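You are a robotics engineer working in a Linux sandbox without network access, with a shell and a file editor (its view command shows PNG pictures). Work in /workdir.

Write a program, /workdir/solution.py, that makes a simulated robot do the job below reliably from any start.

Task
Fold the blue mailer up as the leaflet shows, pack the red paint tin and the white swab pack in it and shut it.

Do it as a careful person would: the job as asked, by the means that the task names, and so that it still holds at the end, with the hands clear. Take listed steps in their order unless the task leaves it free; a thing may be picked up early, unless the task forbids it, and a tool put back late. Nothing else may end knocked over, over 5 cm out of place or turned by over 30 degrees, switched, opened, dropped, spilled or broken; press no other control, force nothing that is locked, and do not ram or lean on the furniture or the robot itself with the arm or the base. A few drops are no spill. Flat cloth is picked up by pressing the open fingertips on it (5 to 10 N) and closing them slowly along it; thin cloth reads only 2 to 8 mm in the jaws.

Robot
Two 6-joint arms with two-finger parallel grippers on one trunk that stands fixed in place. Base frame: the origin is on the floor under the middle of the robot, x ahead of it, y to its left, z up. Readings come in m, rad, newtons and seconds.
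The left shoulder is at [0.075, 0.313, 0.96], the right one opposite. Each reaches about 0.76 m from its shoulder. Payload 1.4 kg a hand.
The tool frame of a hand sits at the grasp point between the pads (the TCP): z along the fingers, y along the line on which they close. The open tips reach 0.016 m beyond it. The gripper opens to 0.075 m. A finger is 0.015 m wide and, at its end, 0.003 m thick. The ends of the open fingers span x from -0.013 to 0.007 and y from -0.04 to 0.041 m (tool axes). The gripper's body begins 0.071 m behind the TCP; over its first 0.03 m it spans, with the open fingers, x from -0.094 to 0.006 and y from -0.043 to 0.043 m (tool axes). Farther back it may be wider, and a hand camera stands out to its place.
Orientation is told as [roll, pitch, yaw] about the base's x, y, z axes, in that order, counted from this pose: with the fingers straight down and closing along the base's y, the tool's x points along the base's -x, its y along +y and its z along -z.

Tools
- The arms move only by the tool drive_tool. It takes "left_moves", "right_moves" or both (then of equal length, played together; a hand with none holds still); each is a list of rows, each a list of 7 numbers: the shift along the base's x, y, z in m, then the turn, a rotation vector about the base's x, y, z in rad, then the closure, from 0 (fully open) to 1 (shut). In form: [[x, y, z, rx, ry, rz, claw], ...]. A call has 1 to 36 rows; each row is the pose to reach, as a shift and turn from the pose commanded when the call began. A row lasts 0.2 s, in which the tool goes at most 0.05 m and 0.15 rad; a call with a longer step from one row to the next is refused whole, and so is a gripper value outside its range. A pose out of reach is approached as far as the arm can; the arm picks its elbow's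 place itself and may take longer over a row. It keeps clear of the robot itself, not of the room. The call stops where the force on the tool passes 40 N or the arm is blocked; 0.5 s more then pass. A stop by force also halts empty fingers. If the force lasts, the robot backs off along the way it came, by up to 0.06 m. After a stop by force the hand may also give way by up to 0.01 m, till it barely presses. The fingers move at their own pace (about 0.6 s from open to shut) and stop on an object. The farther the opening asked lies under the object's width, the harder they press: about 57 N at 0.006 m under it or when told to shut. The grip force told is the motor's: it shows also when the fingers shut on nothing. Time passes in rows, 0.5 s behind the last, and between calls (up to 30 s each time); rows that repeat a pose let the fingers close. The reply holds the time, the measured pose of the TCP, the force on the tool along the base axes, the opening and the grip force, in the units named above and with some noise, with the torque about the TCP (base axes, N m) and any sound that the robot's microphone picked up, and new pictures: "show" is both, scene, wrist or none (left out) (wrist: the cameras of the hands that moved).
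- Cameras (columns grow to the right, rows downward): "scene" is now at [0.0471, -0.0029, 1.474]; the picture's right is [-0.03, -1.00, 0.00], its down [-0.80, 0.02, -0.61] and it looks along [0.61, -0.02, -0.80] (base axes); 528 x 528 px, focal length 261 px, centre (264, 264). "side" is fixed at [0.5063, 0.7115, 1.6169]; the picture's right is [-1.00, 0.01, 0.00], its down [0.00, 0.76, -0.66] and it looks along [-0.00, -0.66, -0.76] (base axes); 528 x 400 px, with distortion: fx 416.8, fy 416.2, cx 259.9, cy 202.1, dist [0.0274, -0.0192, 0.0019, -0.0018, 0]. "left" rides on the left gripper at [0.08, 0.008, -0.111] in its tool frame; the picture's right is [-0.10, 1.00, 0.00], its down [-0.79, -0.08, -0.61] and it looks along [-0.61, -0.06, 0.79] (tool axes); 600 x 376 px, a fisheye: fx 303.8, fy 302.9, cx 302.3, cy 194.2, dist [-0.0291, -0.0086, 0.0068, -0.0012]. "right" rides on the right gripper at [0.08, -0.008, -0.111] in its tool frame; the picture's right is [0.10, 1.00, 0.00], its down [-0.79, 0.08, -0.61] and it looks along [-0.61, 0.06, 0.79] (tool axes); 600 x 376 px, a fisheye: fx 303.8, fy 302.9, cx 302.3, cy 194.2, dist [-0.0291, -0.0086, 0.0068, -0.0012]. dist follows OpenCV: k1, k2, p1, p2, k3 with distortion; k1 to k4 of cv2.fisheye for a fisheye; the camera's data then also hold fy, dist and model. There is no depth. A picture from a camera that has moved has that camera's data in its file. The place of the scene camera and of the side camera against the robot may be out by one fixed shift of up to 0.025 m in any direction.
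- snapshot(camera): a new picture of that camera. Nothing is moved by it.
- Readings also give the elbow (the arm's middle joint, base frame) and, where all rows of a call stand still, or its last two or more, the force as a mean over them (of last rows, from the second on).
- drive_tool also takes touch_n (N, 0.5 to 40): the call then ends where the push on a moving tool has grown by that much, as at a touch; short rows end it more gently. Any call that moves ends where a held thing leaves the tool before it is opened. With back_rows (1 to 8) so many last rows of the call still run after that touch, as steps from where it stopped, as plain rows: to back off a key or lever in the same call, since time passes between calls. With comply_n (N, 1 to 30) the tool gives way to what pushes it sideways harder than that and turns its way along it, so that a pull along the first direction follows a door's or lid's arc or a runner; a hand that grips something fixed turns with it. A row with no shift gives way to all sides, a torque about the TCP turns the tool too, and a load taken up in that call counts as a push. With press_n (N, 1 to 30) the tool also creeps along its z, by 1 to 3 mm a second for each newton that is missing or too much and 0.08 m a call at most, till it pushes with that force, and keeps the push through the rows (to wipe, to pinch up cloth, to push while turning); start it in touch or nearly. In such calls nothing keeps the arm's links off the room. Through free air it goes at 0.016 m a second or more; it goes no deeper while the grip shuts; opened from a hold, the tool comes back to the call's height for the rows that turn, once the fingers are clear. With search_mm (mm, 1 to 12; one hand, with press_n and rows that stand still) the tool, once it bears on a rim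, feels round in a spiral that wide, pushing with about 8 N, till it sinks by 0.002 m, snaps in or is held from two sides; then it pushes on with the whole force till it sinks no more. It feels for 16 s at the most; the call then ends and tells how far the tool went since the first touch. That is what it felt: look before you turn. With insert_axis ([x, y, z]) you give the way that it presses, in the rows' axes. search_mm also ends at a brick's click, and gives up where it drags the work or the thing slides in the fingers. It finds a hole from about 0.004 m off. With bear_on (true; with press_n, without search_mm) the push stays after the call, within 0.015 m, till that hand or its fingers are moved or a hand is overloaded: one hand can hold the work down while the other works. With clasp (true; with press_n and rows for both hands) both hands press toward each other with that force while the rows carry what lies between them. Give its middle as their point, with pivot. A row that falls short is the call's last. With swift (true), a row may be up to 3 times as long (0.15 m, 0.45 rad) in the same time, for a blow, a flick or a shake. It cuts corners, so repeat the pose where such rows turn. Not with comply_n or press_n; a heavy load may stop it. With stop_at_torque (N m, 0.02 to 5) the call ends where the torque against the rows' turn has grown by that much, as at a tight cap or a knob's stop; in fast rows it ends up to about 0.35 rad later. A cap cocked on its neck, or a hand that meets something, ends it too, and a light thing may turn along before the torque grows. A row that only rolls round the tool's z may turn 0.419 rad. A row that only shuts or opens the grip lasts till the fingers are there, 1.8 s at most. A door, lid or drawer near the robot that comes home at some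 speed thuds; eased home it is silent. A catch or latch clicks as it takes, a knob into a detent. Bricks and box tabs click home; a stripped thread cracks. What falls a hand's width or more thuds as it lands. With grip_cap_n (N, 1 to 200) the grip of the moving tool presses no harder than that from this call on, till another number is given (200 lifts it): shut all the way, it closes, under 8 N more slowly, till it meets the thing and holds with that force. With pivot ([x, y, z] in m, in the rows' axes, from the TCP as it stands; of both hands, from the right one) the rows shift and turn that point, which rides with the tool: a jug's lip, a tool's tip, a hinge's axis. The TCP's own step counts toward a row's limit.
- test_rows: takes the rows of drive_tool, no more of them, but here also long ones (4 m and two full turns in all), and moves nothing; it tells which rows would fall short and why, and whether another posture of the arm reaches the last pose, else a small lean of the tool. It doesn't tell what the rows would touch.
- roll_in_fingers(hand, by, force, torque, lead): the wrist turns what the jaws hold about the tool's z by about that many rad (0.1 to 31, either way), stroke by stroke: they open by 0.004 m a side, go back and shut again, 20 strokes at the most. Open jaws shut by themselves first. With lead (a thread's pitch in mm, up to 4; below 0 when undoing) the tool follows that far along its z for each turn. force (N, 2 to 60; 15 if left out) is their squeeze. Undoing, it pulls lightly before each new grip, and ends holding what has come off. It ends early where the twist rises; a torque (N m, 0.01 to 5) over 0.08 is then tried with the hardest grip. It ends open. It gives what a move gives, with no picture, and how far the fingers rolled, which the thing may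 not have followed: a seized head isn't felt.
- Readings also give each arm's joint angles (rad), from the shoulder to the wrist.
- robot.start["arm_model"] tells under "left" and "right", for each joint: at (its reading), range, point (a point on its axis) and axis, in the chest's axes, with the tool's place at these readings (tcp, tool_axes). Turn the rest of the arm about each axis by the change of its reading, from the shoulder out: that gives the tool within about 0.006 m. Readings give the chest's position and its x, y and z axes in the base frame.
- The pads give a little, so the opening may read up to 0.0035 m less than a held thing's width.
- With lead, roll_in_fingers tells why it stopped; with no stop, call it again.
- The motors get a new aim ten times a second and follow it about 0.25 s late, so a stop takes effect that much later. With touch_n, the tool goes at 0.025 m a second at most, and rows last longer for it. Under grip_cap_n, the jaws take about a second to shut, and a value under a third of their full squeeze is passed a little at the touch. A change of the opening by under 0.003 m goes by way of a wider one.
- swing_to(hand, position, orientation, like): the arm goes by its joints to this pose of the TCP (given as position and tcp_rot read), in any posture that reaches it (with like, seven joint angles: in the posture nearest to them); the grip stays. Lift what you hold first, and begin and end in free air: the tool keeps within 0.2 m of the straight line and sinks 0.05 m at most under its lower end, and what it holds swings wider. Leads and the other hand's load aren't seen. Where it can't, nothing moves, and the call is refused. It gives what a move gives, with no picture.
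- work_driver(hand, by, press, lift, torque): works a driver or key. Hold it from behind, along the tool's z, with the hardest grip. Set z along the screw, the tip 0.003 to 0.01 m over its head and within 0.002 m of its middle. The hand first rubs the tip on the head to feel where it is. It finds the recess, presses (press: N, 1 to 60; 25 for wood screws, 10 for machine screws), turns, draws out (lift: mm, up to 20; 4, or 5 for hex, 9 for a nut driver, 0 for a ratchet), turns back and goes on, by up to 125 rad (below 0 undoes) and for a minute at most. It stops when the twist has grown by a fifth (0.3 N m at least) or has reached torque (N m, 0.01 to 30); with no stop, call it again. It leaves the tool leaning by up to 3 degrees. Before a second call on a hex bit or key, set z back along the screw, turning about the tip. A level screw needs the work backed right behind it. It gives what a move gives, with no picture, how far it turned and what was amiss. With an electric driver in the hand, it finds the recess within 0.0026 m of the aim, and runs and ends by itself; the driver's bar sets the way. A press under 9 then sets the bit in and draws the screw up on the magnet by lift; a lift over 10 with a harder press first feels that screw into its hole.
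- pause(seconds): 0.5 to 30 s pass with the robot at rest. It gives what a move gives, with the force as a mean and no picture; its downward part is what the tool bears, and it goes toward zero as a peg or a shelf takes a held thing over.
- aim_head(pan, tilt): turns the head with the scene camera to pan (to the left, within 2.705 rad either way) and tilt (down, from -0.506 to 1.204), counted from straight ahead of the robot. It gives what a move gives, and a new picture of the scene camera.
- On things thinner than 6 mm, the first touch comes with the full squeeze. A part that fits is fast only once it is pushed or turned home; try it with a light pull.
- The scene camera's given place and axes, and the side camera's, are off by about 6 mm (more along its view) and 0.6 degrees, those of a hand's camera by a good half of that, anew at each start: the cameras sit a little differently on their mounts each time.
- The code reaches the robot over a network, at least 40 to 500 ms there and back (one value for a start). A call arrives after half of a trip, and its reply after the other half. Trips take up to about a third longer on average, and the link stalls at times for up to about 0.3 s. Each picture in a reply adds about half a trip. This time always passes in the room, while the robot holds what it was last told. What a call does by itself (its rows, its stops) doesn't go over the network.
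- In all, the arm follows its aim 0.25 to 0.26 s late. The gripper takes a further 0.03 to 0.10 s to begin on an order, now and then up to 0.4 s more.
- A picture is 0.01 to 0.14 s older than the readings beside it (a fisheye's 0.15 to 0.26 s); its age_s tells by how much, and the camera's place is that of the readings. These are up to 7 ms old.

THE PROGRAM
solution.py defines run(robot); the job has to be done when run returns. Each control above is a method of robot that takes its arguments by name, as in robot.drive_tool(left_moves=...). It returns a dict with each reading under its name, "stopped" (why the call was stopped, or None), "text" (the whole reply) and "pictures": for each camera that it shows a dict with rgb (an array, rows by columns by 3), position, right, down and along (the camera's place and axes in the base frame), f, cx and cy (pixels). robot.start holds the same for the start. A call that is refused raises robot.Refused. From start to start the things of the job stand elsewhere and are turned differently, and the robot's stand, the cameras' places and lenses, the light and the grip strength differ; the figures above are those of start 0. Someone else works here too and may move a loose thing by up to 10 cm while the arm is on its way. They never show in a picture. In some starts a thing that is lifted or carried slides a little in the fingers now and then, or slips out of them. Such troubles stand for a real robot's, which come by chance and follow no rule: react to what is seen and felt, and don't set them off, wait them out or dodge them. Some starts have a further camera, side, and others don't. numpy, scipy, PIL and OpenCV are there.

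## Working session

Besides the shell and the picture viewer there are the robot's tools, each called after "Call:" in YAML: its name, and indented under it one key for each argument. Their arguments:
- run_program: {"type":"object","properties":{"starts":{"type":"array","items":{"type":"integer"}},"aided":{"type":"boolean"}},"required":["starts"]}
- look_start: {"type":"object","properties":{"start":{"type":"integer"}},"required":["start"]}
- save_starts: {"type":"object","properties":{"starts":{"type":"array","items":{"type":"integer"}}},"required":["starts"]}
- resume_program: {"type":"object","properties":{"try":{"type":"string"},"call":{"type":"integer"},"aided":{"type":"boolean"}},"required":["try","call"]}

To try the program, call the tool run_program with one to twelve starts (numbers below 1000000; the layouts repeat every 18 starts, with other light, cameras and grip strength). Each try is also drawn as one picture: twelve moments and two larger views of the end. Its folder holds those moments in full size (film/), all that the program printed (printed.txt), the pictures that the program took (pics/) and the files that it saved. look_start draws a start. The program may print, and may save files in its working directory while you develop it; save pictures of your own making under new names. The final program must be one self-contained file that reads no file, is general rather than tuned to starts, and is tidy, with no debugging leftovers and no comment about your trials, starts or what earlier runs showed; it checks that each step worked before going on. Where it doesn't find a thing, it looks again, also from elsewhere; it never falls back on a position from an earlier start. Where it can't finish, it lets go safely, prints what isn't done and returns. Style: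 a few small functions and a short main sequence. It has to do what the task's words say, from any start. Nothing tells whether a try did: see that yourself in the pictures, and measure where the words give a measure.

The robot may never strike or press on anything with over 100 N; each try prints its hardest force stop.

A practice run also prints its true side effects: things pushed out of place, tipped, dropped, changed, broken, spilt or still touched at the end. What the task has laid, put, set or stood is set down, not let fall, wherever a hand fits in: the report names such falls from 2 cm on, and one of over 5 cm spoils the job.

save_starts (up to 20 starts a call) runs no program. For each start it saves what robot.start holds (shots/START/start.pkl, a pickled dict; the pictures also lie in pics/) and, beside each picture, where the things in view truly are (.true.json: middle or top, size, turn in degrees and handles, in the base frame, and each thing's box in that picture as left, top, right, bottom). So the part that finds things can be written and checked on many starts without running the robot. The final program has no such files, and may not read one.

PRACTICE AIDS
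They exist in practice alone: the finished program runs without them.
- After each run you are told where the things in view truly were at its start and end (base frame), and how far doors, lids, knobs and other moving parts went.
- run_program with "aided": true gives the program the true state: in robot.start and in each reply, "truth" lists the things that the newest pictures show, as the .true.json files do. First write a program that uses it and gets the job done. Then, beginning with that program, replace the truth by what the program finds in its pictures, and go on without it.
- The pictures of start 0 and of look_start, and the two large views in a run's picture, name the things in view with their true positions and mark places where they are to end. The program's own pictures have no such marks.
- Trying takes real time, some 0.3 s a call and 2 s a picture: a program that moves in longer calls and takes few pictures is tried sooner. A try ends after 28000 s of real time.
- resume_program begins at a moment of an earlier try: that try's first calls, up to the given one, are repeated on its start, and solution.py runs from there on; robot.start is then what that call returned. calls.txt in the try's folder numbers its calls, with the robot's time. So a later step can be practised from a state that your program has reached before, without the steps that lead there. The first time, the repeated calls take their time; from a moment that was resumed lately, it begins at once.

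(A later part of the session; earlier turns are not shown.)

```bash
cd /workdir; cat dev/steps.py
```

```text
# ---------------------------------------------------------------- the job

def mirrored(way):
    """A right-hand path point for the left hand."""
    flip, swap = np.diag([-1.0, 1, 1]), np.diag([1.0, -1, 1])
    key = tuple(np.round(np.abs(way.place), 3)); HINT['m', key] = {k.replace('right', 'left'): v for k, v in HINT.get(key, {}).items()}
    return Way(flip @ way.place, flip @ way.hand @ swap, way.gap, flip @ way.force, swap @ way.at)


def sided(name, path):
    return path if name == 'right' else [mirrored(way) for way in path]


def both(path):
    return {name: sided(name, path) for name in HANDS}


def outer_tip(gap):
    """Inner front corner of the right hand's right fingertip."""
    return 5, -gap / 2, 16


def calibrate(worker):
    """Look at the flat blank with both hand cameras from several postures."""
    views = {name: [] for name in HANDS}
    for i, (place, hand) in enumerate((((130, 60, 150), tool(40, 20, -10)), ((120, 40, 90), tool(70, 0, -45)),
                                       ((150, 130, 70), tool(30, 45, 0)), ((130, 90, 70), tool(0, 15, 0)))):
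        worker.move(**both([Way(place, hand, OPEN)]), hold=1)
        worker.look(*HANDS, rough=i < 2)
        for picture in worker.pictures:
            views[picture.name].append(picture)
    for pictures in views.values():
        worker.belief.fit_mount(pictures)
    worker.recalibrate()


def arc(crease, radius, angle):
    """Point at this distance from an upward-folding crease at u = crease, and the way out along the panel."""
    out = np.array([np.cos(np.radians(angle)), 0, np.sin(np.radians(angle))])
    return np.array([crease, 0, 1.5]) + radius * out, out


def on(panel, u, v, angles):
    """Where a point on the outer face of the blank lies with the creases at these angles, and the way inward."""
    rot, shift = panel_frames(angles)[panel]
    return rot @ [u, v, -1.5] + shift, rot[:, 2]


def sprung(peak):
    """Angle to which a crease springs back."""
    return 0.585 * (peak - 10)


def rest_height(hand, gap=0):
    """Height of the middle of the fingertips when their lowest corner is at zero."""
    return -min(hand[2] @ [x, y * (gap / 2 + 3), 0] for x in (-9, 6) for y in (-1, 1))


def reach(worker, name, u, v):
    """Level distance of a point of the mailer's frame from the foot of an arm."""
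    origin, frame = worker.belief.frame()
    return np.linalg.norm((origin + frame @ [u, v, 0] - worker.arms[name].points[0])[:2])


def clamp(worker, u, v, force):
    """Set one finger of each open hand on the table beside two opposite edges and clamp the blank between them."""
    land, press = {}, {}
    for name, s in SIDE.items():
        pitch = np.clip((reach(worker, name, s * (u - 37), v) - 400) / 4, -12, 36)
        way = Way((u + 8, v, 0), tool(0, pitch, -7), 46, at=(5 if pitch > 0 else -8, -23, 16))
        land[name] = sided(name, [way.moved(0, 0, 35), way.moved(0, 0, 5), way.moved(0, 0, -2), way.but(force=(0, 0, -3))])
        press[name] = sided(name, [way.moved(-6, 0, 0, force=(-force, 0, -3))])
    worker.move(speed=(30, 15, 4), **land)
    worker.move(speed=3, hold=1, **press)
    span = worker.tip('right', press['right'][0].at)[0] - worker.tip('left', press['left'][0].at)[0]
    worker.p('SPAN', span - 2 * u)
    return {name: path[0] for name, path in press.items()} if span > 2 * u - 16 else None


def let_go(worker, out=15, up=110):
    paths = {}
    for name, s in SIDE.items():
        way = worker.here(name)
        way = way.but(place=worker.tip(name, way.at), force=np.zeros(3))
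        paths[name] = [way.moved(s * out, 0, w) for w in (3, up)]
    worker.move(speed=(10, 30), **paths)


def slide(worker):
    """Clamp the flat blank by a pair of ears and slide it to its work place, square to the robot."""
    belief, goal, index = worker.belief, worker.place, Belief.POSE[[0, 1, 3]]
    worker.placed = True
    for _ in range(4):
        *now, yaw = belief.mean[index]
        shift = turn(-yaw * UP) @ [*np.subtract(goal, now), 0]
        if np.linalg.norm(shift) < 15 and abs(yaw + 90) < 4:
            return
        far = max(reach(worker, name, s * 111, 80) for name, s in SIDE.items()) > 550
        held = clamp(worker, 148, -75 if far else 80, 7)
        if held:
            paths = {name: [] for name in HANDS}
            for share in np.linspace(0, 1, 6):
                part = turn(share * (-90 - yaw) * UP)
                for name, way in held.items():
                    paths[name].append(way.but(place=part @ way.place + share * shift, hand=part @ way.hand,
                                               force=part @ (way.force * [1, 1, 0.4])))
            worker.move(speed=10, hold=1, **paths)
            worker.snap('left', 'right')
            belief.mean[index] = *goal, -90
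        let_go(worker)
        belief.loosen(8 + 0.1 * np.linalg.norm(shift), 3 + 0.1 * abs(yaw + 90))
        worker.look(*HANDS, 'scene', rough=True)
    raise Trouble('the mailer does not slide into place')


def squeeze_wing(worker, enough=29):
    held = clamp(worker, 142, 197, 11)
    way = held['right']
    floor, angle = worker.tip('right', way.at)[2], 0
    for drive in np.arange(2.5, 5.1, 0.25):
        edge, out = arc(87, 55, angle + 12)[0], arc(87, 55, angle + 6)[1]
        force = -(11 if angle < 20 else 9.5) * out + drive * np.array([-out[2], 0, out[0]])
        worker.move(speed=4, right=[way.but(place=edge + [2, 197, floor - 1.5], force=force)], left=[held['left'].but(force=(-force[0], 0, -3))])
        angle = np.degrees(np.arcsin(np.clip((worker.tip('right', way.at)[2] - floor) / 55, 0, 1)))
        worker.p('NOW', angle); worker.snap('scene')
        if angle > enough:
            break
    let_go(worker, 30, 60)
    worker.belief.expect('right wing', sprung(angle), 8)


def lid_path(angles):
    """Path on which the shut right hand, behind the lid, carries it and the back wall forward."""
    path = []
    for angle in angles:
        u, along, off, yaw, pitch, tilt = (np.interp(angle, (0, 20, 50, 80, 100, 115, 130, 160), row) for row in (
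            (64, 64, 64, 62, 58, 40, 20, 10), (190, 188, 178, 170, 165, 150, 140, 135), (17, 16, 13, 9, 7, 6, 5, 4),
            (0, 0, 0, 0, 5, 20, 40, 50), (20, 14, 10, 2, -10, -12, -12, -10), (-55, -66, -66, -58, -44, -38, -28, -25)))
        place, inward = on('lid', u, along, {'back': angle})
        path.append(hint(Way(place - off * inward, tool(yaw, pitch, tilt), 0, 2.0 * inward + [-1, 0, 0]), back=angle))
    return path


def press(place, hand, force, gap=0):
    """Path that sets the fingertips on the card at (u, v) and bears down."""
    way = Way((*place, 3 + rest_height(hand, gap)), hand, gap)
    return [way.moved(0, 0, 50), way.moved(0, 0, 5), way.moved(0, 0, -1), way.but(force=(0, 0, -force))]


def unpress(worker, name, up=50):
    way = worker.here(name).but(force=np.zeros(3))
    return [way, way.moved(0, 0, up)]


def unloaded(path):
    return [way.but(force=np.zeros(3)) for way in path]


def finger_points(gap):
    """Points on the two fingers, in the tool's frame."""
    depths = [-55, -37, -12, 16]
    return np.array([(x, s * (gap / 2 + y), z) for z in range(16, -55, -2) for s in (-1, 1)
                     for x in np.linspace(np.interp(z, depths, [-94, -55, -30, -9]), 6, 7)
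                     for y in (0, np.interp(z, depths, [27, 17, 8, 3]))])


def against(panel, u, v, angles, hand, push=0, face=1):
    """Path point at which the shut fingers, their tips at (u, v), lie against a panel's outer face (inner: -1)."""
    rot = panel_frames(angles)[panel][0]
    place, inward = on(panel, u, v, angles)
    points = (finger_points(0) - TIP) @ hand.T @ rot + [u, v, 0]
    outline = np.array(PANELS[panel][3], np.float32)
    depth = max(face * w for a, b, w in points if cv2.pointPolygonTest(outline, (a, b), False) >= 0)
    return hint(Way(place + (1.5 - face * (1.5 + depth)) * inward, hand, 0, face * push * inward), **angles)


def blend(angle, knots, *rows):
    return [np.interp(angle, knots, row) for row in rows]


ASIDE = Way((205, 0, 110), tool(75, 20, -15))
AWAY = Way((270, 20, 125), tool(50, 20, -10), OPEN)


def topple_path():
    """Path on which the shut left hand lays the upright lid back on the table, so that the base rears up."""
    path = []
    for slope in (86, 70, 55, 40, 25, 10, 0):
        pitch, tilt = blend(slope, (0, 86), (25, 45), (25, 45))
        back = max(65, slope)
        path.append(against('lid', -45, 228, {'back': back, 'base': back - slope}, tool(-90, pitch, tilt), face=-1))
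    return [path[0].moved(-40, -40, 0)] + path + [path[-1].but(force=(0, 0, -4))]


def grasp_front(base, front, gap=0, depth=22, press=0):
    """The right hand astride the front wall."""
    angles = {'base': base, 'front': front}
    place, inward = on('front', 62, depth - 123, angles)
    return hint(Way(place + 1.5 * inward, turn([90 - base - front, 0, 0]) @ tool(90, 0, -35), gap, (0, 0, -press)), **angles)


def ear_path(wall, slope, angles):
    """Path on which the shut right hand swings an ear in; the wall stands at this slope."""
    path, sign = [], 1 if wall == 'back' else -1
    for angle in angles:
        if wall == 'front':
            yaw, pitch, tilt = blend(angle, (0, 90, 150), (90, 80, 80), (12, 8, -5), (-38, -43, -43))
        else:
            yaw, pitch, tilt = blend(angle, (0, 30, 60, 90), (40, 40, 40, 60), (10, 20, 30, 30), (-50, -50, -38, -26))
        path.append(against(f'right {wall} ear', 132, sign * 80, {wall: slope, f'right {wall} ear': angle}, tool(yaw, pitch, tilt), 2))
    return path


def side_way(outer, top, tilt, push, v=-20, gap=0, along=212):
    way = against('right inner', along, v, {'right outer': outer, 'right top': top},
                  tool(0, np.interp(outer, (30, 80), (0, 22)), tilt), push)
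    return way.but(gap=gap, at=(0, gap / 2, 16))


def die(u, w, gap, tilt, force=(0, 0, 0)):
    """The open right hand over its side wall, the inner fingertip at (u, w)."""
    return Way((u, -5, w), tool(0, 22, tilt), gap, force, (0, gap / 2, 16))


def nudge(slope, wing=0):
    """The shut right hand behind the lid's wing, with the back wall at this slope."""
    return against('right wing', 110, 170, {'back': slope, 'right wing': wing}, tool(0, 10, -45), 0.5)


OTHER = {'left': 'right', 'right': 'left'}


def go(worker, name, path, **options):
    """One hand follows a path that is written for the right hand."""
    worker.move(**{name: sided(name, path)}, **options)


def take_hold(worker, name):
    """Pinch the front wall from above; then the other hand, if it holds the wall, lets go."""
    above = grasp_front(0, 90, 30, -25)
    paths = {name: sided(name, [above.moved(40, 0, 30), above, grasp_front(0, 88, 30)])}
    if worker.holder:
        paths[worker.holder] = [holding(worker, front=88, force=(0, 0, 0))]
    worker.move(speed=(30, 20, 12), **paths)
    go(worker, name, [grasp_front(0, 88)], hold=2)
    if worker.holder:
        release_front(worker)


def fold_ear(worker, name, wall):
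    slope = worker.belief.angles()[wall]
    if wall == 'back':
        path = ear_path(wall, min(slope, 73), range(0, 166, 15))
        entry = [path[0].moved(70, 10, 50), path[0].moved(40, 18, 5), path[0].moved(0, 18, 0)]
        leave = [path[4].moved(70, -10, 30)]
    else:
        path = ear_path(wall, slope, range(0, 151, 15))
        entry, leave = [path[0].moved(20, -15, 60), path[0].moved(0, -10, 0)], []
    go(worker, name, unloaded(entry) + path, speed=(30, 15, 15, 10))
    worker.snap(name, 'scene')
    go(worker, name, unloaded(path[-2:3:-1] + leave + [ASIDE]), speed=15, hold=1)
    worker.belief.expect(f'{name} {wall} ear', 90, 10)


UNDER = Way((212, -42, 8), tool(0, 10, -55))
RAISE = [(30, -55, 212), (45, -50, 208), (60, -45, 205), (75, -38, 205), (88, -32, 205)]


def raise_path():
    return [side_way(angle, 0, tilt, 1.5, along=along) for angle, tilt, along in RAISE]


def roll_side(worker, name):
    """With a fingertip under the side wall: stand it up, roll its inner half over and stroke the tabs home."""
    work(worker, name, raise_path()[:-1] + [side_way(88, 0, -30, 1.5, -10, 66)], speed=12)
    track(worker)
    worker.snap('scene')
    for part in (((10, 212), (25, 212), (40, 210), (55, 204)), ((70, 197), (85, 193), (100, 192))):
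        work(worker, name, [side_way(91, top, top / 7 - 29, 4, 0, 66, along) for top, along in part], speed=6)
        track(worker)
    work(worker, name, [die(58, 56, 56, -10, (0, 0, -3)), die(62, 46, 44, -3, (2, 0, -2))], speed=6)
    worker.snap(name, 'scene')
    return lock_side(worker, name)


def lock_side(worker, name):
    """Squeeze the rolled side wall flat, then stroke its inner half down until both tabs click."""
    work(worker, name, [die(68, 32, 34, 0, (2, 0, -1)), die(76, 28, 26, 0, (1, 0, 0)), die(83, 27, 18, 0)], speed=6)
    clicks = 0
    for squeeze in (10, 13, 16):
        work(worker, name, [die(94.5, 29, 0, 0)], hold=3, grip_cap_n=45)
        clicks += worker.reply['text'].count('click')
        worker.snap(name)
        work(worker, name, [die(94.5, 29, 0, 0)] * 2 + [die(94.5, 14, 0, 0, (0, 0, -squeeze / 2))], speed=4, hold=1, grip_cap_n=squeeze)
        clicks += worker.reply['text'].count('click')
        worker.snap(name)
        work(worker, name, [die(94.5, 22, 0, 0), die(85, 24, 18, 0)], speed=4, hold=2)
        if clicks >= 2:
            break
    work(worker, name, [die(80, 30, 30, 0), die(80, 90, 30, 0), ASIDE], speed=(8, 20, 30), hold=1, grip_cap_n=200)
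    return clicks >= 2


def open_wing(worker, name):
    path = [against('right wing', 132, 190, {'back': 83, 'right wing': angle}, tool(60, 30, -35), face=-1) for angle in (45, 20, -15)]
    go(worker, name, [path[0].moved(60, -40, 0), path[0].moved(0, -15, 0), *path, path[0], path[0].moved(60, -40, 0)], speed=(30, 20, 10))


def raise_back_wall(worker):
    """With a fingertip under the raised wing and then under the lid, bend the back wall well past upright."""
    first = Way((150, 190, 3), tool(0, 20, -55), at=(6, -3, 16))
    worker.move(speed=(30, 10, 4), left=press((-25, -10), tool(-90, 10, 5), 20),
                right=[first.moved(6, 0, 40), first.moved(2, 0, 7), first])
    worker.move(speed=6, right=[first.moved(-40, 0, 0), first.moved(-78, 0, 1, force=(-2, 0, 1))])
    worker.move(speed=12, right=lid_path(range(20, 101, 10)))
    worker.snap('scene')
    worker.move(speed=15, right=unloaded(lid_path(range(90, 30, -10))))
    worker.belief.expect('back', 52, 10)
    worker.move(speed=(30, 30, 30, 10, 4), left=unpress(worker, 'left') + press((-152, 20), tool(0, 0, 38), 22))
    worker.move(speed=12, right=lid_path(range(50, 141, 10)))
    worker.snap('scene')
    path = unloaded(lid_path(range(130, 60, -10)))
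    worker.move(speed=15, right=path)
    worker.move(right=[path[-1].moved(120, 10, 20), ASIDE], left=unpress(worker, 'left') + sided('left', [ASIDE]), hold=1)
    worker.belief.expect('back', 80, 8)
    worker.belief.loosen(5, 2)


def raise_front_wall(worker, name):
< truncated lines 332-377 >
...nd = worker.belief.frame()[1].T @ worker.arms[name].pose()[1]
    worker.holder, worker.pinch = name, Way((worker.tip(name) - shift) @ rot, rot.T @ hand)


def holding(worker, base=0, front=86, force=(0, 0, -7)):
    """Path point at which the holding hand keeps the base and the front wall at these angles."""
    rot, shift = panel_frames({'base': base, 'front': front})['front']
    return Way(rot @ worker.pinch.place + shift, rot @ worker.pinch.hand, 0, force)


def track(worker):
    """The mailer has gone along with the hand that holds it."""
    belief, pinch, (place, hand) = worker.belief, worker.pinch, worker.arms[worker.holder].pose()
    wall = hand @ pinch.hand.T
    across = wall[:, 0] @ belief.frame()[1]
    belief.mean[Belief.POSE[3]] += np.degrees(np.arctan2(across[1], across[0]))
    origin, frame = belief.frame()
    foot = np.array([pinch.place[0], -59, 0])
    belief.mean[Belief.POSE[:2]] += (place + hand @ TIP + wall @ (foot - pinch.place) - origin - frame @ foot)[:2]
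    belief.loosen(1.5, 1)
    worker.p('TRACK', belief.mean[Belief.POSE])


def carry(worker):
    """Slide the held mailer to its work place, square to the robot."""
    worker.belief.mean[Belief.POSE[[0, 1, 3]]] = *worker.place, -90
    worker.move(speed=12, **{worker.holder: [holding(worker, force=(0, 0, 0))] * 2 + [holding(worker)]})
    track(worker)


def work(worker, name, path, **options):
    """The same, while the other hand holds the front wall against the push."""
    path = sided(name, path)
    braced = [holding(worker, force=-way.force * [0.7, 0.7, 0] - 7 * UP) for way in path]
    worker.move(**{name: path, worker.holder: braced}, **options)


def get_under_side(worker, name):
    """The holding hand tips the mailer back, so that a fingertip can slip under the side wall."""
    free = (0, 0, 0)
    go(worker, name, [UNDER.moved(45, -10, 40)])
    worker.move(speed=(12, 20, 12), **{worker.holder: [holding(worker, 20, 78, free)],
                                       name: sided(name, [UNDER.moved(45, -10, 30), UNDER.moved(35, -5, 0), UNDER])})
    worker.move(speed=8, **{worker.holder: [holding(worker, force=free)] * 3 + [holding(worker)],
                            name: sided(name, [side_way(20, 0, -55, 2, v=-30)])})
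    track(worker)


def fold_wing(worker, name, stiff):
    """One finger swings a wing of the lid round; with the other behind the lid, the hand then pinches it nearly flat.
    The lid gives way forward until the wing's crease does."""
    angles, path = worker.belief.angles(), []
    hand = tool(90, -2, -60)
    for angle in (0, 15, 30, 45, 60, 80, 100, 115, 130, 145, 158, 170):
        slopes = (103, 107, 104, 97, 90) if stiff else (90, 93, 94, 93, 90)
        slope, radius = blend(angle, (0, 15, 30, 60, 100, 140), (angles['back'] + angles['lid'], *slopes), (45, 46, 46, 45, 45, 46))
        place, inward = on('right wing', 87 + radius, 196, {'back': 88, 'lid': slope - 88, 'right wing': angle})
        gap = min(66, 3 + 46 * np.sin(np.radians(angle)) + max(0, 135 - angle) / 2 + 60 * (angle < 90))
        path.append(hint(Way(place - 1.5 * inward, hand, gap, 2.5 * inward * (0 < angle < 150), (0, gap / 2 + 1.5, 16)), right_wing=angle, lid=slope - 88))
    first = path[0].moved(0, 15, 0)
    wide = path[-1].moved(0, -54, 0, gap=OPEN, at=(0, OPEN / 2 + 1.5, 16))
    go(worker, name, [first.moved(50, -30, 5), first.moved(30, 0, 0), first])
    for part in (path[:3], path[3:5], path[5:8]):
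        work(worker, name, part, speed=10)
        worker.snap(name)
    work(worker, name, path[8:], speed=8, hold=1)
    worker.snap(name, 'scene')
    go(worker, name, [wide, wide.moved(80, 0, 15), ASIDE.moved(0, 0, 30)], speed=(12, 25, 30), hold=1)
    worker.belief.expect(name + ' wing', 90, 8)
    worker.belief.expect('back', 88, 2)
    worker.belief.expect('lid', 3, 6)


def grasp_tuck(slope, lid, tuck, gap=0, out=0, push=0, drag=0):
    """The right hand astride the side edge of the tuck flap; `press` bears down on the lid's edge."""
    angles = {'back': slope, 'lid': lid, 'tuck': tuck}
    place, inward = on('tuck', 55 + out * 0.77, 278 + out * 0.64, angles)
    hand = turn([slope + lid + tuck - 90, 0, 0]) @ tool(90, 0, -50)
    edge = on('tuck', 55 + out * 0.77, 239 + out * 0.64, angles)[0]
    force = panel_frames(angles)['lid'][0] @ [0, -drag, push]
    return hint(Way(edge + 1.5 * inward, hand, gap, force, TIP + (edge - place) @ hand), lid=lid, tuck=tuck)

def fold_tuck(worker, name, peak=112):
    """Pinch the tuck flap and bend it over; then, with the other hand out of the way, bend the lid forward by it."""
    slope = worker.belief.angles()['back']
    lid = worker.belief.angles()['lid']
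    go(worker, name, [grasp_tuck(slope, lid, 0, 60, 45).moved(70, -20, -40)] + [grasp_tuck(slope, lid, 0, 60, out) for out in (45, 0)], speed=(30, 25, 12))
    go(worker, name, [grasp_tuck(slope, lid, 0)], hold=2)
    if worker.arms[name].width < 1.5:
        raise Trouble('the tuck flap is not in the fingers')
    work(worker, name, [grasp_tuck(slope, -angle * 0.29, angle) for angle in np.linspace(15, peak, 7)], speed=10, hold=1)
    worker.snap(name, 'scene')
    work(worker, name, [grasp_tuck(slope, lid, tuck) for lid, tuck in ((-22, 90), (-10, 70), (0, 62))], speed=12)
    release_front(worker)
    crease_lid(worker, name)


def lid_angle(worker, name):
    """How far the lid leans forward, going by the point of the hand that lies on it."""
    _, v, w = worker.tip(name, worker.arms[name].at)
    return np.degrees(np.arctan2(60 - v, w - 67))


def crease_lid(worker, name):
    """Bend the lid forward by the pinched tuck flap, so that it stays leaning."""
    go(worker, name, [grasp_tuck(90, lid, min(58, 68 - lid), push=push, drag=6)
                      for lid, push in ((0, 0), (12, 1), (24, 2.5), (34, 3), (44, 2.5))], speed=10, hold=1)
    worker.snap('side')
    go(worker, name, [grasp_tuck(90, lid, 72 - lid, drag=drag) for lid, drag in ((36, 4), (26, 4), (16, 4), (16, 0))], speed=10, hold=1)
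    clear = grasp_tuck(90, 16, 54, 24, 55)
    go(worker, name, [grasp_tuck(90, 16, 54, 24), clear, clear.moved(70, 0, 0), ASIDE], speed=(8, 15, 30), hold=1)
    worker.belief.expect('lid', 15, 8)
    worker.belief.expect('tuck', 54, 8)


def on_lid(lid, pitch, gap, push=0, drag=0):
    """The right hand with its rear fingertip on the lid, which leans forward by this angle."""
    place, inward = on('lid', 0, 214, {'back': 90, 'lid': lid})
    force = push * inward + drag * cross([1, 0, 0], inward)
    return hint(Way(place, tool(90, pitch, -15), gap, force, (0, -gap / 2, 16)), lid=lid)


def on_tuck(lid, tuck, gap):
    """The right hand with its front fingertip on the tuck flap."""
    place = on('tuck', 0, 273, {'back': 90, 'lid': lid, 'tuck': tuck})[0]
    return hint(Way(place, tool(90, 8, -15), gap, at=(0, gap / 2, 16)), lid=lid, tuck=tuck)


def wedge(lid, push=0, drag=0):
    """The right hand holding the lid and its sharply folded tuck flap between its fingertips."""
    return hint(on_lid(lid, lid - 19, 31, push, drag), lid=lid, tuck=116)


def shut_lid(worker, name):
    """Squeeze the tuck flap round, lead it in behind the front wall and push the lid home.
    The other hand stands behind the back wall, so that the mailer does not slide away."""
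    angles, other = worker.belief.angles(), OTHER[name]
    lid = angles['back'] + angles['lid'] - 90
    stop = against('back', 0, 107, {'back': 90}, tool(25, -15, -60))
    behind = [stop.moved(150, 20, 25, hand=tool(35, 10, -50)), stop.moved(70, 22, 5, hand=tool(25, -5, -60)), stop.moved(0, 15, 0)]

    def backed(path, brace, **options):
        worker.move(**{name: sided(name, path), other: sided(other, [stop.but(force=(0, -brace, 0))] * len(path))}, **options)
        worker.snap('side', 'right')

    first = on_tuck(lid, angles['tuck'], 58)
    go(worker, other, [*behind, stop], speed=(30, 25, 20, 8))
    go(worker, name, [first.moved(120, 0, 60), first.moved(0, 0, 35), first], speed=(30, 25, 10))
    backed([on_tuck(lid + 5, 75, 56), on_tuck(lid + 8, 95, 52), on_tuck(lid + 10, 112, 42), wedge(lid + 13, 0, 2)], 1, speed=5, hold=1)
    for part in ([wedge(34, 1, 3), wedge(44, 1.5, 3.5)], [wedge(56, 1, 3)], [wedge(68, 0, 2.5)]):
        backed(part, 1.5, speed=5, hold=1)
    path = [on_lid(lid, pitch, gap, push) for lid, pitch, gap, push in ((69, 30, 40, 1), (75, 12, 40, 2), (82, 8, 20, 2), (92, 8, 20, 2))]
    backed(path[:2], 0, speed=5)
    backed(path[2:] + [path[-1].but(force=(0, 0, -4))], 0, speed=5, hold=2)
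    go(worker, name, unloaded([path[-1], path[-1].moved(0, 0, 20), path[-1].moved(0, 0, 140), ASIDE.moved(0, 0, 80)]), speed=(5, 5, 15, 30), hold=1)
    go(worker, other, [*behind[::-1], ASIDE], speed=(10, 25, 30), hold=1)
    worker.belief.expect('lid', 88, 8)
    worker.belief.expect('tuck', 90, 3)


def release_front(worker):
    name, above = worker.holder, grasp_front(0, 90, 30, -25)
    if worker.arms[name].force.any():
        worker.move(**{name: [holding(worker, force=(0, 0, 0))]}, hold=1)
    worker.move(**{name: [worker.here(name).but(gap=30)]}, hold=1)
    go(worker, name, [above, above.moved(50, 0, 40), ASIDE], speed=(12, 25, 30), hold=1)
    worker.holder = None


def reachable(worker, name, way):
    """Whether a hand gets to a path point, with its camera clear of the robot's trunk."""
    (origin, frame), arm = worker.frame(), worker.arms[name]
    place, hand = origin + frame @ (way.place - way.hand @ way.at), frame @ way.hand
    nearest = min((place + hand @ [100, y, z])[0] for y in (-26, 26) for z in (-100, -140))
    return nearest > 180 and arm.inverse(place, hand, arm.goal)[1] < 3


def item_grasp(spot, height, lean=0, tilt=0, along=0, gap=OPEN):
    """The hand astride an item at spot (u, v, direction), `along` from its middle toward the hand's camera."""
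    spin = turn((spot[2] - 90) * UP)
    hand = spin @ tool(0, lean, tilt)
    return Way([*spot[:2], height + 3.5 + rest_height(hand, 62)] + spin @ [0, -along, 0], hand, gap)


def hover(way):
    return way.moved(*(35 * UP - 35 * way.hand[:, 2]))


def plan_grasp(worker, name, item, spot):
    """The most upright grasp within reach: the item's spot as the hand will take it, the lean, the tilt and `along`."""
    choices = [(flip + skew, lean, tilt, along, abs(lean - 22) / 10 + abs(tilt) / 4 + abs(skew) / 7 + along / 20)
               for flip in (0, 180) for skew in (0, -15, 15) for lean in (-20, -10, 0, 12, 22, 31, 40, 48)
               for tilt in (0, -10, 10) for along in (0, ITEMS[item][0] / 5)]
    for swing, *grip, _ in sorted(choices, key=lambda choice: choice[-1]):
        way = item_grasp(np.add(spot, [0, 0, swing]), 0, *grip)
        if reachable(worker, name, way) and reachable(worker, name, hover(way)):
            return way, grip
    raise Trouble(f'the {item} lies out of reach')


def lookout(name, u=250, v=70):
    return sided(name, [Way((u, v, 120), tool(20, 15, 0), OPEN)])


def locate(worker, item, name):
    """Where an item lies on the desk; if the head camera does not show it, look again from elsewhere."""
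    for view in (None, (250, 70), (190, 20), (300, 150)):
        if view:
            worker.move(**{name: lookout(name, *view)}, hold=1)
        for camera in ('scene', *[name] * bool(view)):
            spot = find_item(worker, worker.picture(camera), item)
            if spot:
                return spot
    raise Trouble(f'the {item} is not to be seen')


def pick(worker, name, item):
    """Take an item from the desk, checking from close above that it still lies where it was seen.
    Returns how the hand holds it."""
    spot = None
    for _ in range(6):
        if not spot:
            spot = locate(worker, item, name)
            worker.move(**{name: lookout(name)})
        way, grip = plan_grasp(worker, name, item, spot)
        worker.move(**{name: [hover(way)]}, hold=1)
        guess, spot = spot, find_item(worker, worker.picture(name), item)
        worker.p('ITEM', item, np.array(guess), np.array(spot or 0.0), grip)
        if not spot or np.hypot(*np.subtract(spot, guess)[:2]) > 25 or abs((spot[2] - guess[2] + 90) % 180 - 90) > 20:
            continue
        way, grip = plan_grasp(worker, name, item, spot)
        worker.move(speed=(20, 10), **{name: [way.moved(0, 0, 30), way]})
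        worker.move(**{name: [way.but(gap=0)]}, hold=4, grip_cap_n=25)
        worker.move(speed=10, **{name: [way.moved(0, 0, 18, gap=0)]})
        if holds(worker, name, item):
            return grip
        worker.move(speed=10, **{name: [way.but(gap=worker.arms[name].gap), way, way, hover(way)]}, grip_cap_n=200)
        spot = None
    raise Trouble(f'the {item} cannot be picked up')


def holds(worker, name, item):
    if worker.dry: return True
    return abs(worker.arms[name].width - ITEMS[item][1]) < 7


def put(worker, name, item, way, route):
    """Carry the item along a route, set it down and draw the hand up. Returns whether it was still held."""
    worker.move(speed=20, **{name: [point.but(gap=0) for point in route]}, hold=1)
    if holds(worker, name, item):
        worker.move(speed=(10, 4), **{name: [way.moved(0, 0, w, gap=0) for w in (6, -2)]}, hold=1)
    if worker.dry: o, f = worker.frame(); SPOTS[item] = (o + f @ way.place, np.degrees(np.arctan2(*(f @ way.hand[:, 0])[1::-1])))
    held, here = holds(worker, name, item), worker.here(name).but(gap=ITEMS[item][1] + 10)
    worker.move(**{name: [here]}, hold=2, grip_cap_n=200)
    worker.move(speed=(12, 25), **{name: [here.moved(0, 0, 25), here.but(place=[*here.place[:2], 110])]})
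    return held


def park(worker, name, item):
    """Lay an item beside the mailer, where no hand passes low and it is easy to reach."""
    (origin, frame), (middle, axes) = worker.frame(), worker.belief.frame()
    blank = (np.concatenate([outline[0] for outline in OUTLINES]) @ axes.T + middle - origin) @ frame
    out = max([315, *(SIDE[name] * blank[np.abs(blank[:, 1] - 125) < 80, 0] + 58)])
    lean, _, along = pick(worker, name, item)
    way = item_grasp((SIDE[name] * out, 125, 90), 0, lean, 0, along)
    return put(worker, name, item, way, [way.moved(0, 0, 20)])


def pack(worker, name, item, height):
    """Lay an item lengthwise in the mailer, at this height."""
    for _ in range(4):
        lean, _, along = pick(worker, name, item)
        if not 0 <= lean < 35:
            way = item_grasp((SIDE[name] * 260, 60, 90), 0, lean, 0, along)
            put(worker, name, item, way, [way.moved(0, 0, 20)])
            continue
        way = item_grasp((0, 2, 90 + 90 * SIDE[name]), height, lean, 0, along)
        beside = item_grasp((SIDE[name] * 215, -5, 90 + 80 * SIDE[name]), 0, lean, 0, along)
        held = put(worker, name, item, way, [beside.moved(0, 0, 20), beside.moved(0, 0, 82), way.moved(0, 0, 82 - height)])
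        worker.snap(name, 'scene')
        go(worker, name, [ASIDE, AWAY], hold=1)
        if held:
            return
    raise Trouble(f'the {item} is not in the mailer')
```

```bash
cd /workdir; cat dev/main.py dev/devx.py dev/build.py dev/dry.py dev/mon.py
```

```text
# ---------------------------------------------------------------- main sequence

PACKING = (('left', 'tin', 3), ('right', 'swab pack', 22))


def review(worker, *cameras, shift=3, yaw=2, rough=False):
    worker.belief.loosen(shift, yaw)
    worker.look(*cameras, 'scene', rough=rough)


def change_hands(worker, name):
    """This hand takes the mailer by its front wall and brings it to the work place."""
    take_hold(worker, name)
    review(worker, OTHER[name])
    anchor(worker, name)
    carry(worker)


def lay_out(worker):
    if not find_blank(worker):
        raise Trouble('the mailer is not to be seen')
    x, y = worker.belief.mean[Belief.POSE[:2]]
    worker.place = np.clip(350, x - 70, x), np.clip(y, -115, 0)
    worker.move(**both([Way((200, 10, 215), tool(20, 10, 0), OPEN)]))
    calibrate(worker)
    for name, item, _ in PACKING:
        park(worker, name, item)
        worker.move(**{name: lookout(name, 190, 80)}, hold=1)
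    review(worker, *HANDS)
    slide(worker)


def raise_walls(worker):
    squeeze_wing(worker)
    review(worker, 'right', shift=5, yaw=3, rough=True)
    raise_back_wall(worker)
    review(worker, *HANDS, rough=True)
    raise_front_wall(worker, 'left')
    review(worker, 'right', shift=0, yaw=0, rough=True)


def fold_ears(worker):
    for name in ('right', 'left'):
        if worker.holder == name:
            change_hands(worker, OTHER[name])
        for wall in ('back', 'front'):
            fold_ear(worker, name, wall)
        worker.belief.expect('back', 68, 6)
        review(worker, name, shift=4, rough=True)
        anchor(worker, worker.holder)
        carry(worker)


def roll_sides(worker):
    for name in HANDS:
        if name == 'right':
            change_hands(worker, 'left')
            open_wing(worker, name)
            worker.belief.expect('right wing', 10, 8)
        get_under_side(worker, name)
        if name == 'left':
            prebend_side(worker, name)
        if not roll_side(worker, name) and not worker.dry:
            raise Trouble(f'the {name} side wall is not locked')
        for crease, angle in (('outer', 90), ('top', 80), ('inner', 99)):
            worker.belief.expect(f'{name} {crease}', angle, 2)
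        review(worker, name, yaw=1)
    worker.belief.expect('back', 86, 2)


def pack_items(worker):
    x, y = worker.place
    worker.place = max(380, x), min(0, y + 50)
    carry(worker)
    release_front(worker)
    review(worker, *HANDS, yaw=1)
    worker.move(**both([AWAY]))
    for name, item, height in PACKING:
        pack(worker, name, item, height)
    review(worker, *HANDS, yaw=1)


def fold_flaps(worker):
    for name in ('right', 'left'):
        change_hands(worker, OTHER[name])
        fold_wing(worker, name, stiff=name == 'left')
        review(worker, name, shift=0, yaw=0)
    fold_tuck(worker, 'left')
    review(worker, 'left', shift=5, rough=True)


def shut(worker):
    shut_lid(worker, 'right')
    review(worker, *HANDS, shift=5, rough=True)


def run(robot):
    worker = Worker(robot)
    try:
        for stage in (lay_out, raise_walls, fold_ears, roll_sides, pack_items, fold_flaps, shut)[FIRST:LAST]:
            worker.p('==', stage.__name__)
            stage(worker)
    except Trouble as trouble:
        worker.p('TROUBLE', trouble)
        print('Not done:', trouble)


# ---------------------------------------------------------------- dev hooks
import pickle
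np.set_printoptions(precision=1, suppress=True, linewidth=200)
_Worker = Worker
class Worker(_Worker):
    def __init__(s, robot):
        s.out = open('out.txt', 'w'); s.states = {}; s.pics = []; s.t = robot.start['time']; s.dry = 'DRY' in globals(); s.tr = {}; s.misses = {}
        if 'STATE' in globals():
            s.robot = robot; d = pickle.loads(STATE); s.arms = {}; s.belief = Belief(); n = len(d['B'][0]); s.belief.mean[:n], s.belief.cov[:n, :n] = d['B']
            for h in HANDS: s.arms[h] = Arm.__new__(Arm); s.arms[h].__dict__.update(d[h])
            s.place, s.placed, s.reply = (380, 0), True, robot.start; s.__dict__.update(d.get('extra', {}))
            if hasattr(s, 'pinch_'): s.pinch = Way(**s.pinch_)
        else: _Worker.__init__(s, robot)
        s.truth(robot.start)
        if not hasattr(s, 'holder'): s.holder = None
        if s.dry:
          for t in DRY_TRUTH: s.tr.setdefault(t['name'], t)
          SPOTS.update({k: (np.array(s.tr[n]['centre']) * 1000, s.tr[n]['yaw']) for k, n in (('tin', 'red paint tin'), ('swab pack', 'white swab pack'))})
    def p(s, *a): print(*a, file=s.out, flush=True)
    def truth(s, r):
        t = r.get('truth') or []
        s.seen = {x['name']: x for x in (t['things'] if isinstance(t, dict) else t)}; s.tr.update(s.seen)
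    def save(s):
        if s.dry: return
        ex = {k: v for k, v in s.__dict__.items() if k in ('memo','holder','place','placed')}
        if getattr(s, 'pinch', None): ex['pinch_'] = vars(s.pinch)
        s.states[round(s.t, 1)] = pickle.dumps(dict(B=(s.belief.mean, s.belief.cov), extra=ex, **{h: s.arms[h].__dict__ for h in HANDS}))
        pickle.dump(s.states, open('states.pkl', 'wb'))
    def note_miss(s, name, miss):
        if miss > 1: s.misses[name] = max(s.misses.get(name, 0), miss)
    def send(s, rows, options):
        try: done = _Worker.send(s, rows, options); err = None
        except Trouble as e: err = e
        r = s.reply; s.t = r['time']; fr = s.frame()[1]
        f = lambda v: ','.join('%.0f' % x for x in v).replace('-0', '0'); line = f't={s.t:.1f}'
        for h in rows[0]:
            w = s.here(h); a = s.arms[h]; held = h == getattr(s, 'holder', None) and len(rows[0]) > 1
            line += f" {h[0].upper()}" + ('' if held else f" {f(s.tip(h, w.at))}") + f" e {f(s.tip(h, w.at) - w.place)}" + ('' if held else f" F {f(-np.array(r[h + '_contact_force']) @ fr)} w{a.width:.0f}") + (' MISS %.0f' % s.misses.pop(h) if h in s.misses else '')
        s.p(line)
        extra = [l[:230] for l in r['text'].split('\n') if l and not l.startswith(('left_', 'right_', 'time', 'chest', 'head', 'stops so far', 'left joints', 'right joints', 'stopped in'))]
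        if extra or r['stopped']: s.p('   >>', (r['stopped'] or '')[:200], extra)
        s.save()
        if err: raise err
        return done
    def picture(s, name):
        if s.dry: return None
        r = s.robot.snapshot(camera=name); s.truth(r); s.last_pic = p = Picture(name, r['pictures'][name], s.arms.get(name))
        s.pics.append(p); s.allseen.update(s.seen); return p
    allseen = {}
    def angles_true(s):
        d = {n[12:].replace(' wall', '').replace(' lid wing', ' wing').replace(' flap', ''): t['now'] for n, t in s.allseen.items() if 'now' in t}
        if 'blue mailer' in s.allseen: d['base'] = s.allseen['blue mailer'].get('tilt', 0)
        return d
    def look(s, *cams, **kw):
        if s.dry: s.pictures = []; return [200] * len(cams)
        s.allseen = {}; s.pics = []; before = (s.belief.mean.copy(), s.belief.cov.copy())
        sup = _Worker.look(s, *cams, **kw); m = s.allseen.get('blue mailer', {}); T = s.angles_true(); A = s.belief.angles()
        s.p('LOOK', cams, sup, s.belief.mean[Belief.POSE], 'true', m.get('centre'), m.get('yaw'), ' '.join(f"{''.join(x[0] for x in k.split()) if ' ' in k else k}={A[k]:.0f}/{T.get(k, '?')}" for k in CREASES if abs(A[k]) > 2 or abs(T.get(k, 0)) > 2))
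        s.n = getattr(s, 'n', 0) + 1
        pickle.dump(dict(before=before, after=s.belief.mean, T=T, m=m, kw=kw, pics=[(p.name, p.data, dict(p.arm.__dict__) if p.arm else None) for p in s.pics]), open(f'look{s.t:06.1f}_{s.n}.pkl', 'wb'))
        s.save(); return sup
    def snap(s, *cams):
        if s.dry: return
        s.allseen = {}
        for c in cams: s.truth(s.robot.snapshot(camera=c)); s.allseen.update(s.seen)
        m = s.allseen.get('blue mailer', {})
        T = s.angles_true(); old = s.__dict__.setdefault('oldT', {}); new = {k: v for k, v in sorted(T.items()) if abs(v - old.get(k, 0)) > 1.2}; old.update(new)
        s.p('SNAP', m.get('centre', [])[:2], m.get('yaw'), ' '.join(f"{''.join(x[0] for x in k.split()) if ' ' in k else k}={v:.0f}" for k, v in new.items()))
_find_blank = find_blank
def find_blank(w):
    if w.dry:
        m = w.tr['blue mailer']; w.belief.mean[Belief.POSE] = m['centre'][0] * 1000, m['centre'][1] * 1000, 740, m['yaw']; return True
    ok = _find_blank(w); m = w.tr.get('blue mailer', {}); w.p('FIND', ok, w.belief.mean[Belief.POSE], m.get('centre'), m.get('yaw')); return ok

if 'DRY' in globals(): Belief.fit_mount = lambda *a: None
HINT = {}
def hint(way, **angles):
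    HINT[tuple(np.round(np.abs(way.place), 3))] = {k.replace('_', ' '): v for k, v in angles.items()}; return way

if 'DRY' in globals():
    SPOTS = {}
    def find_item(worker, picture, item, height=0):
        o, f = worker.frame(); p, yaw = SPOTS[item]; q = (p - o) @ f
        return q[0], q[1], yaw - np.degrees(np.arctan2(f[1, 0], f[0, 0]))

FIRST, LAST = int(globals().get('FIRST', 0)), int(globals().get('LAST', 9))
# python3 dev/build.py EXP [RUN TIME]  -> solution.py = core + devx + steps + EXP
import sys,pickle,glob,os
rd=lambda n: open(f'/workdir/dev/{n}.py').read()
src=rd('core')+rd('devx')
if len(sys.argv)>2:
    d=sorted(glob.glob(f'/workdir/runs/{sys.argv[2]}*'))[0]; st=pickle.load(open(d+'/states.pkl','rb')); t=float(sys.argv[3]); k=min(st,key=lambda x:abs(x-t))
    src+=f'\nSTATE={st[k]!r}\n'
    print(os.path.basename(d),k,[l.strip() for l in open(d+'/calls.txt') if abs(float(l.split()[1])-k)<0.11])
open('/workdir/solution.py','w').write(src+(rd('steps') if os.path.exists('/workdir/dev/steps.py') else '')+'\n'+rd(sys.argv[1]))
# kinematic dry run: python3 dev/dry.py START [x=350] [v] [c]   (x= forces canonical pose; c = clearances)
import sys,pickle,json,os,re,numpy as np,cv2
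D='/tmp/dry'+sys.argv[1]; os.makedirs(D,exist_ok=True); os.chdir(D)
src=re.sub(r'\nSTATE=.*\n','\n',open('/workdir/solution.py').read())
G={'DRY':True}; G.update({a.split('=')[0]:float(a.split('=')[1]) for a in sys.argv[2:] if a[0].isupper()}); exec(src,G)
Rot,turn,DOWN=G['Rotation'],G['turn'],G['DOWN']
opt=dict((a.split('=')+[1])[:2] for a in sys.argv[2:])
def cloud(gap):
    Z=np.arange(16,-72,-4.); zs=[-80,-55,-37,-12,16]; P={}
    pts=[(x,s*(gap/2+y),z) for z in Z for x in np.linspace(6,np.interp(z,zs,[-94,-94,-55,-30,-9]),3+int((16-z)/6)) for y in (0,np.interp(z,zs,[27,27,17,8,3])) for s in (-1,1)]
    pts=np.array(pts); P['tip']=pts[pts[:,2]>-5]; P['finger']=pts[pts[:,2]<=-5]
    box=lambda x,y,z,d=8: np.array([(a,b,c) for a in np.linspace(*x,2+int((x[1]-x[0])/d)) for b in np.linspace(*y,2+int((y[1]-y[0])/d)) for c in np.linspace(*z,2+int((z[1]-z[0])/d)) if a in x or b in y or c in z])
    P['body']=np.r_[box((-94,6),(-50,50),(-101,-71)),box((-80,-8),(-36,36),(-230,-101),12)]
    P['cam']=np.r_[box((62,100),(-26,26),(-140,-102)),box((-8,62),(-15,15),(-128,-108))]
    return P
def panel_dist(pts,angles):
    out={'table':pts[:,2].min()}
    for name,(rot,shift) in G['panel_frames'](angles).items():
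        q=(pts-shift)@rot; poly=np.array(G['PANELS'][name][3],np.float32); near=q[np.abs(q[:,2])<12]
        near=near[((near[:,:2]>poly.min(0)-12)&(near[:,:2]<poly.max(0)+12)).all(1)]
        if len(near):
            d=np.array([-cv2.pointPolygonTest(poly,(float(a),float(b)),True) for a,b,_ in near]); v=np.hypot(np.maximum(d,0),near[:,2])-1.5
            ins=near[d<0,2]
            out[name]=-min(ins.max(),-ins.min())-1.5 if len(ins) and ins.max()>0>ins.min() else v.min()
    return out
class R:
    class Refused(Exception): pass
    def __init__(s,n):
        s.start=pickle.load(open(f'/workdir/shots/{n}/start.pkl','rb'))
        s.T=json.load(open(f'/workdir/shots/{n}/pics/000_scene.true.json')); s.start['truth']=s.T; s.t=0
    def rep(s):
        r=dict(time=s.t,text='',stopped=None,truth=s.T)
        for h,a in s.w.arms.items():
            p,Q=a.forward(a.goal)[:2]
            r.update({h+'_position':p/1000,h+'_tcp_rot':Rot.from_matrix(Q@DOWN).as_euler('xyz'),h+'_width':max(a.gap,3)/1000,h+'_contact_force':[0,0,0],h+'_joint angles':np.radians(np.insert(a.goal,2,0))})
        return r
    def drive_tool(s,**k):
        s.t+=0.2*len(k.get('left_moves',k.get('right_moves')))+0.8
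        return s.rep()
    def pause(s,seconds): s.t+=seconds; return s.rep()
W=G['Worker']; init=W.__init__
def i2(s,robot):
    init(s,robot); robot.w=s; m=s.tr['blue mailer']
    s.belief.mean[G['Belief'].POSE]=(float(opt['x']),float(opt.get('y',0)),740,float(opt.get('yaw',-90))) if 'x' in opt else (m['centre'][0]*1000,m['centre'][1]*1000,740,m['yaw'])
W.__init__=i2
leg=W.leg
def leg2(s,ends,speed):
    from scipy.spatial import cKDTree
    a0={**s.belief.angles(),**getattr(s,'held',{})}; a1=s.belief.angles(); s.held={}
    for h,e in ends.items():
        key=tuple(np.round(np.abs(e.place),3)); s.held.update(G['HINT'].get(('m',key),G['HINT'].get(key,{})) if h=='left' else G['HINT'].get(key,{}))
    a1.update(s.held); st={h:s.here(h,ends[h].at if h in ends else None) for h in G['HANDS']}
    rows=leg(s,ends,speed); s.nleg=getattr(s,'nleg',0)+1; worst={}
    for h in ends:
        a=s.arms[h]; m=np.minimum(a.goal-a.range[:,0],a.range[:,1]-a.goal); m[2]=a.goal[2]-45
        if m.min()<9: worst[h[0]+' joint%d'%m.argmin()]=m.min()
    if 'c' in opt and s.placed:
        o,fr=s.belief.frame()
        for f in np.linspace(0,1,min(len(rows),6)+1)[1:]:
            ang={k:a0[k]+f*(a1[k]-a0[k]) for k in a0}; allp={}
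            for h in G['HANDS']:
                a=st[h]; e=ends.get(h,a); Rm=turn(f*G['turn_of'](e.hand@a.hand.T))@a.hand; p=a.place+f*(e.place-a.place)-Rm@a.at
                g=a.gap if e.gap is None else a.gap+f*(e.gap-a.gap); parts={k:v@Rm.T+p for k,v in cloud(g).items()}; allp[h]=np.concatenate(list(parts.values()))
                for k,v in parts.items():
                    for n,d in panel_dist(v,ang).items():
                        if d<dict(tip=-3,finger=-1.5).get(k,5) and not (g<1 and n=='front' and k in ('tip','finger') and abs(p[1]+59)<45 and abs(Rm[1,1])>0.7 and abs(abs((p+Rm@G['TIP'])[0])-62)<3): key=f'{h[0]} {k}/{n}'; worst[key]=min(worst.get(key,99),d)
                wp=allp[h]@fr.T+o; pl=wp[wp[:,2]<925]
                if len(pl) and pl[:,0].min()<175: worst[h[0]+' plate']=pl[:,0].min()-160
            d=cKDTree(allp['left']).query(allp['right'])[0].min()
            if d<45: worst['hands']=min(worst.get('hands',99),d)
    if worst: s.p('CLASH leg',s.nleg,{h[0]:np.round(e.place).tolist() for h,e in ends.items()},{k:round(v) for k,v in s.held.items()},' '.join(f'[{k} {v:.0f}]' for k,v in worst.items()))
    return rows
W.leg=leg2
import glob
G['DRY_TRUTH']=[t for f in glob.glob(f'/workdir/shots/{sys.argv[1]}/pics/*.true.json') for d in [json.load(open(f))] for t in (d['things'] if isinstance(d,dict) else d)]
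r=R(int(sys.argv[1])); G['run'](r); print('time',round(r.t))
for l in open('out.txt'):
    if l.startswith('==') and 'q' not in opt or re.search(r'MISS ([5-9]|\d\d)',l) or 'CLASH' in l and 'c' in opt or 'v' in opt: print(l.strip().replace('CLASH ','').replace('.0',''))
#!/usr/bin/env python3
# usage: mon.py RUN cols scale names...   (names: prefix of pics, or 'all', or cam name, or a:b index slice with cam)
import sys,glob,os
from PIL import Image, ImageDraw
run=sys.argv[1]
run=sorted(glob.glob('/workdir/runs/*'))[-1] if run=='last' else glob.glob(f'/workdir/runs/{run}*')[0]
cols=int(sys.argv[2]); sc=float(sys.argv[3]); fs=[]
allf=[f for f in sorted(glob.glob(run+'/pics/*.png')) if not os.path.basename(f).startswith('000')]
for a in sys.argv[4:]:
    if a=='list': print(' '.join(os.path.basename(f)[:-4] for f in allf)); sys.exit()
    if '@' in a:
        cam,sl=a.split('@'); L=[f for f in allf if cam in os.path.basename(f)]; fs+=eval(f'L[{sl}]') if ':' in sl else [L[int(i)] for i in sl.split(',')]
    else: fs+=[f for f in allf if a=='all' or a in os.path.basename(f)]
ims=[]
for f in fs:
    im=Image.open(f).convert('RGB'); n=os.path.basename(f)[:-4]
    if 'left' in n or 'right' in n: im=im.rotate(180).crop((60,0,540,376))
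    elif 'scene' in n: im=im.crop((124,130,404,350)).resize((480,376),Image.LANCZOS)
    else: im=im.crop((120,90,440,340)).resize((480,376),Image.LANCZOS)
    im=im.resize((int(480*sc),int(376*sc)),Image.LANCZOS); ImageDraw.Draw(im).text((3,3),n,fill=(255,0,0)); ims.append(im)
w,h=ims[0].size; W=Image.new('RGB',(w*min(cols,len(ims)),h*((len(ims)+cols-1)//cols)))
for i,im in enumerate(ims): W.paste(im,(w*(i%cols),h*(i//cols)))
W.save('/workdir/pics/a.png')
```

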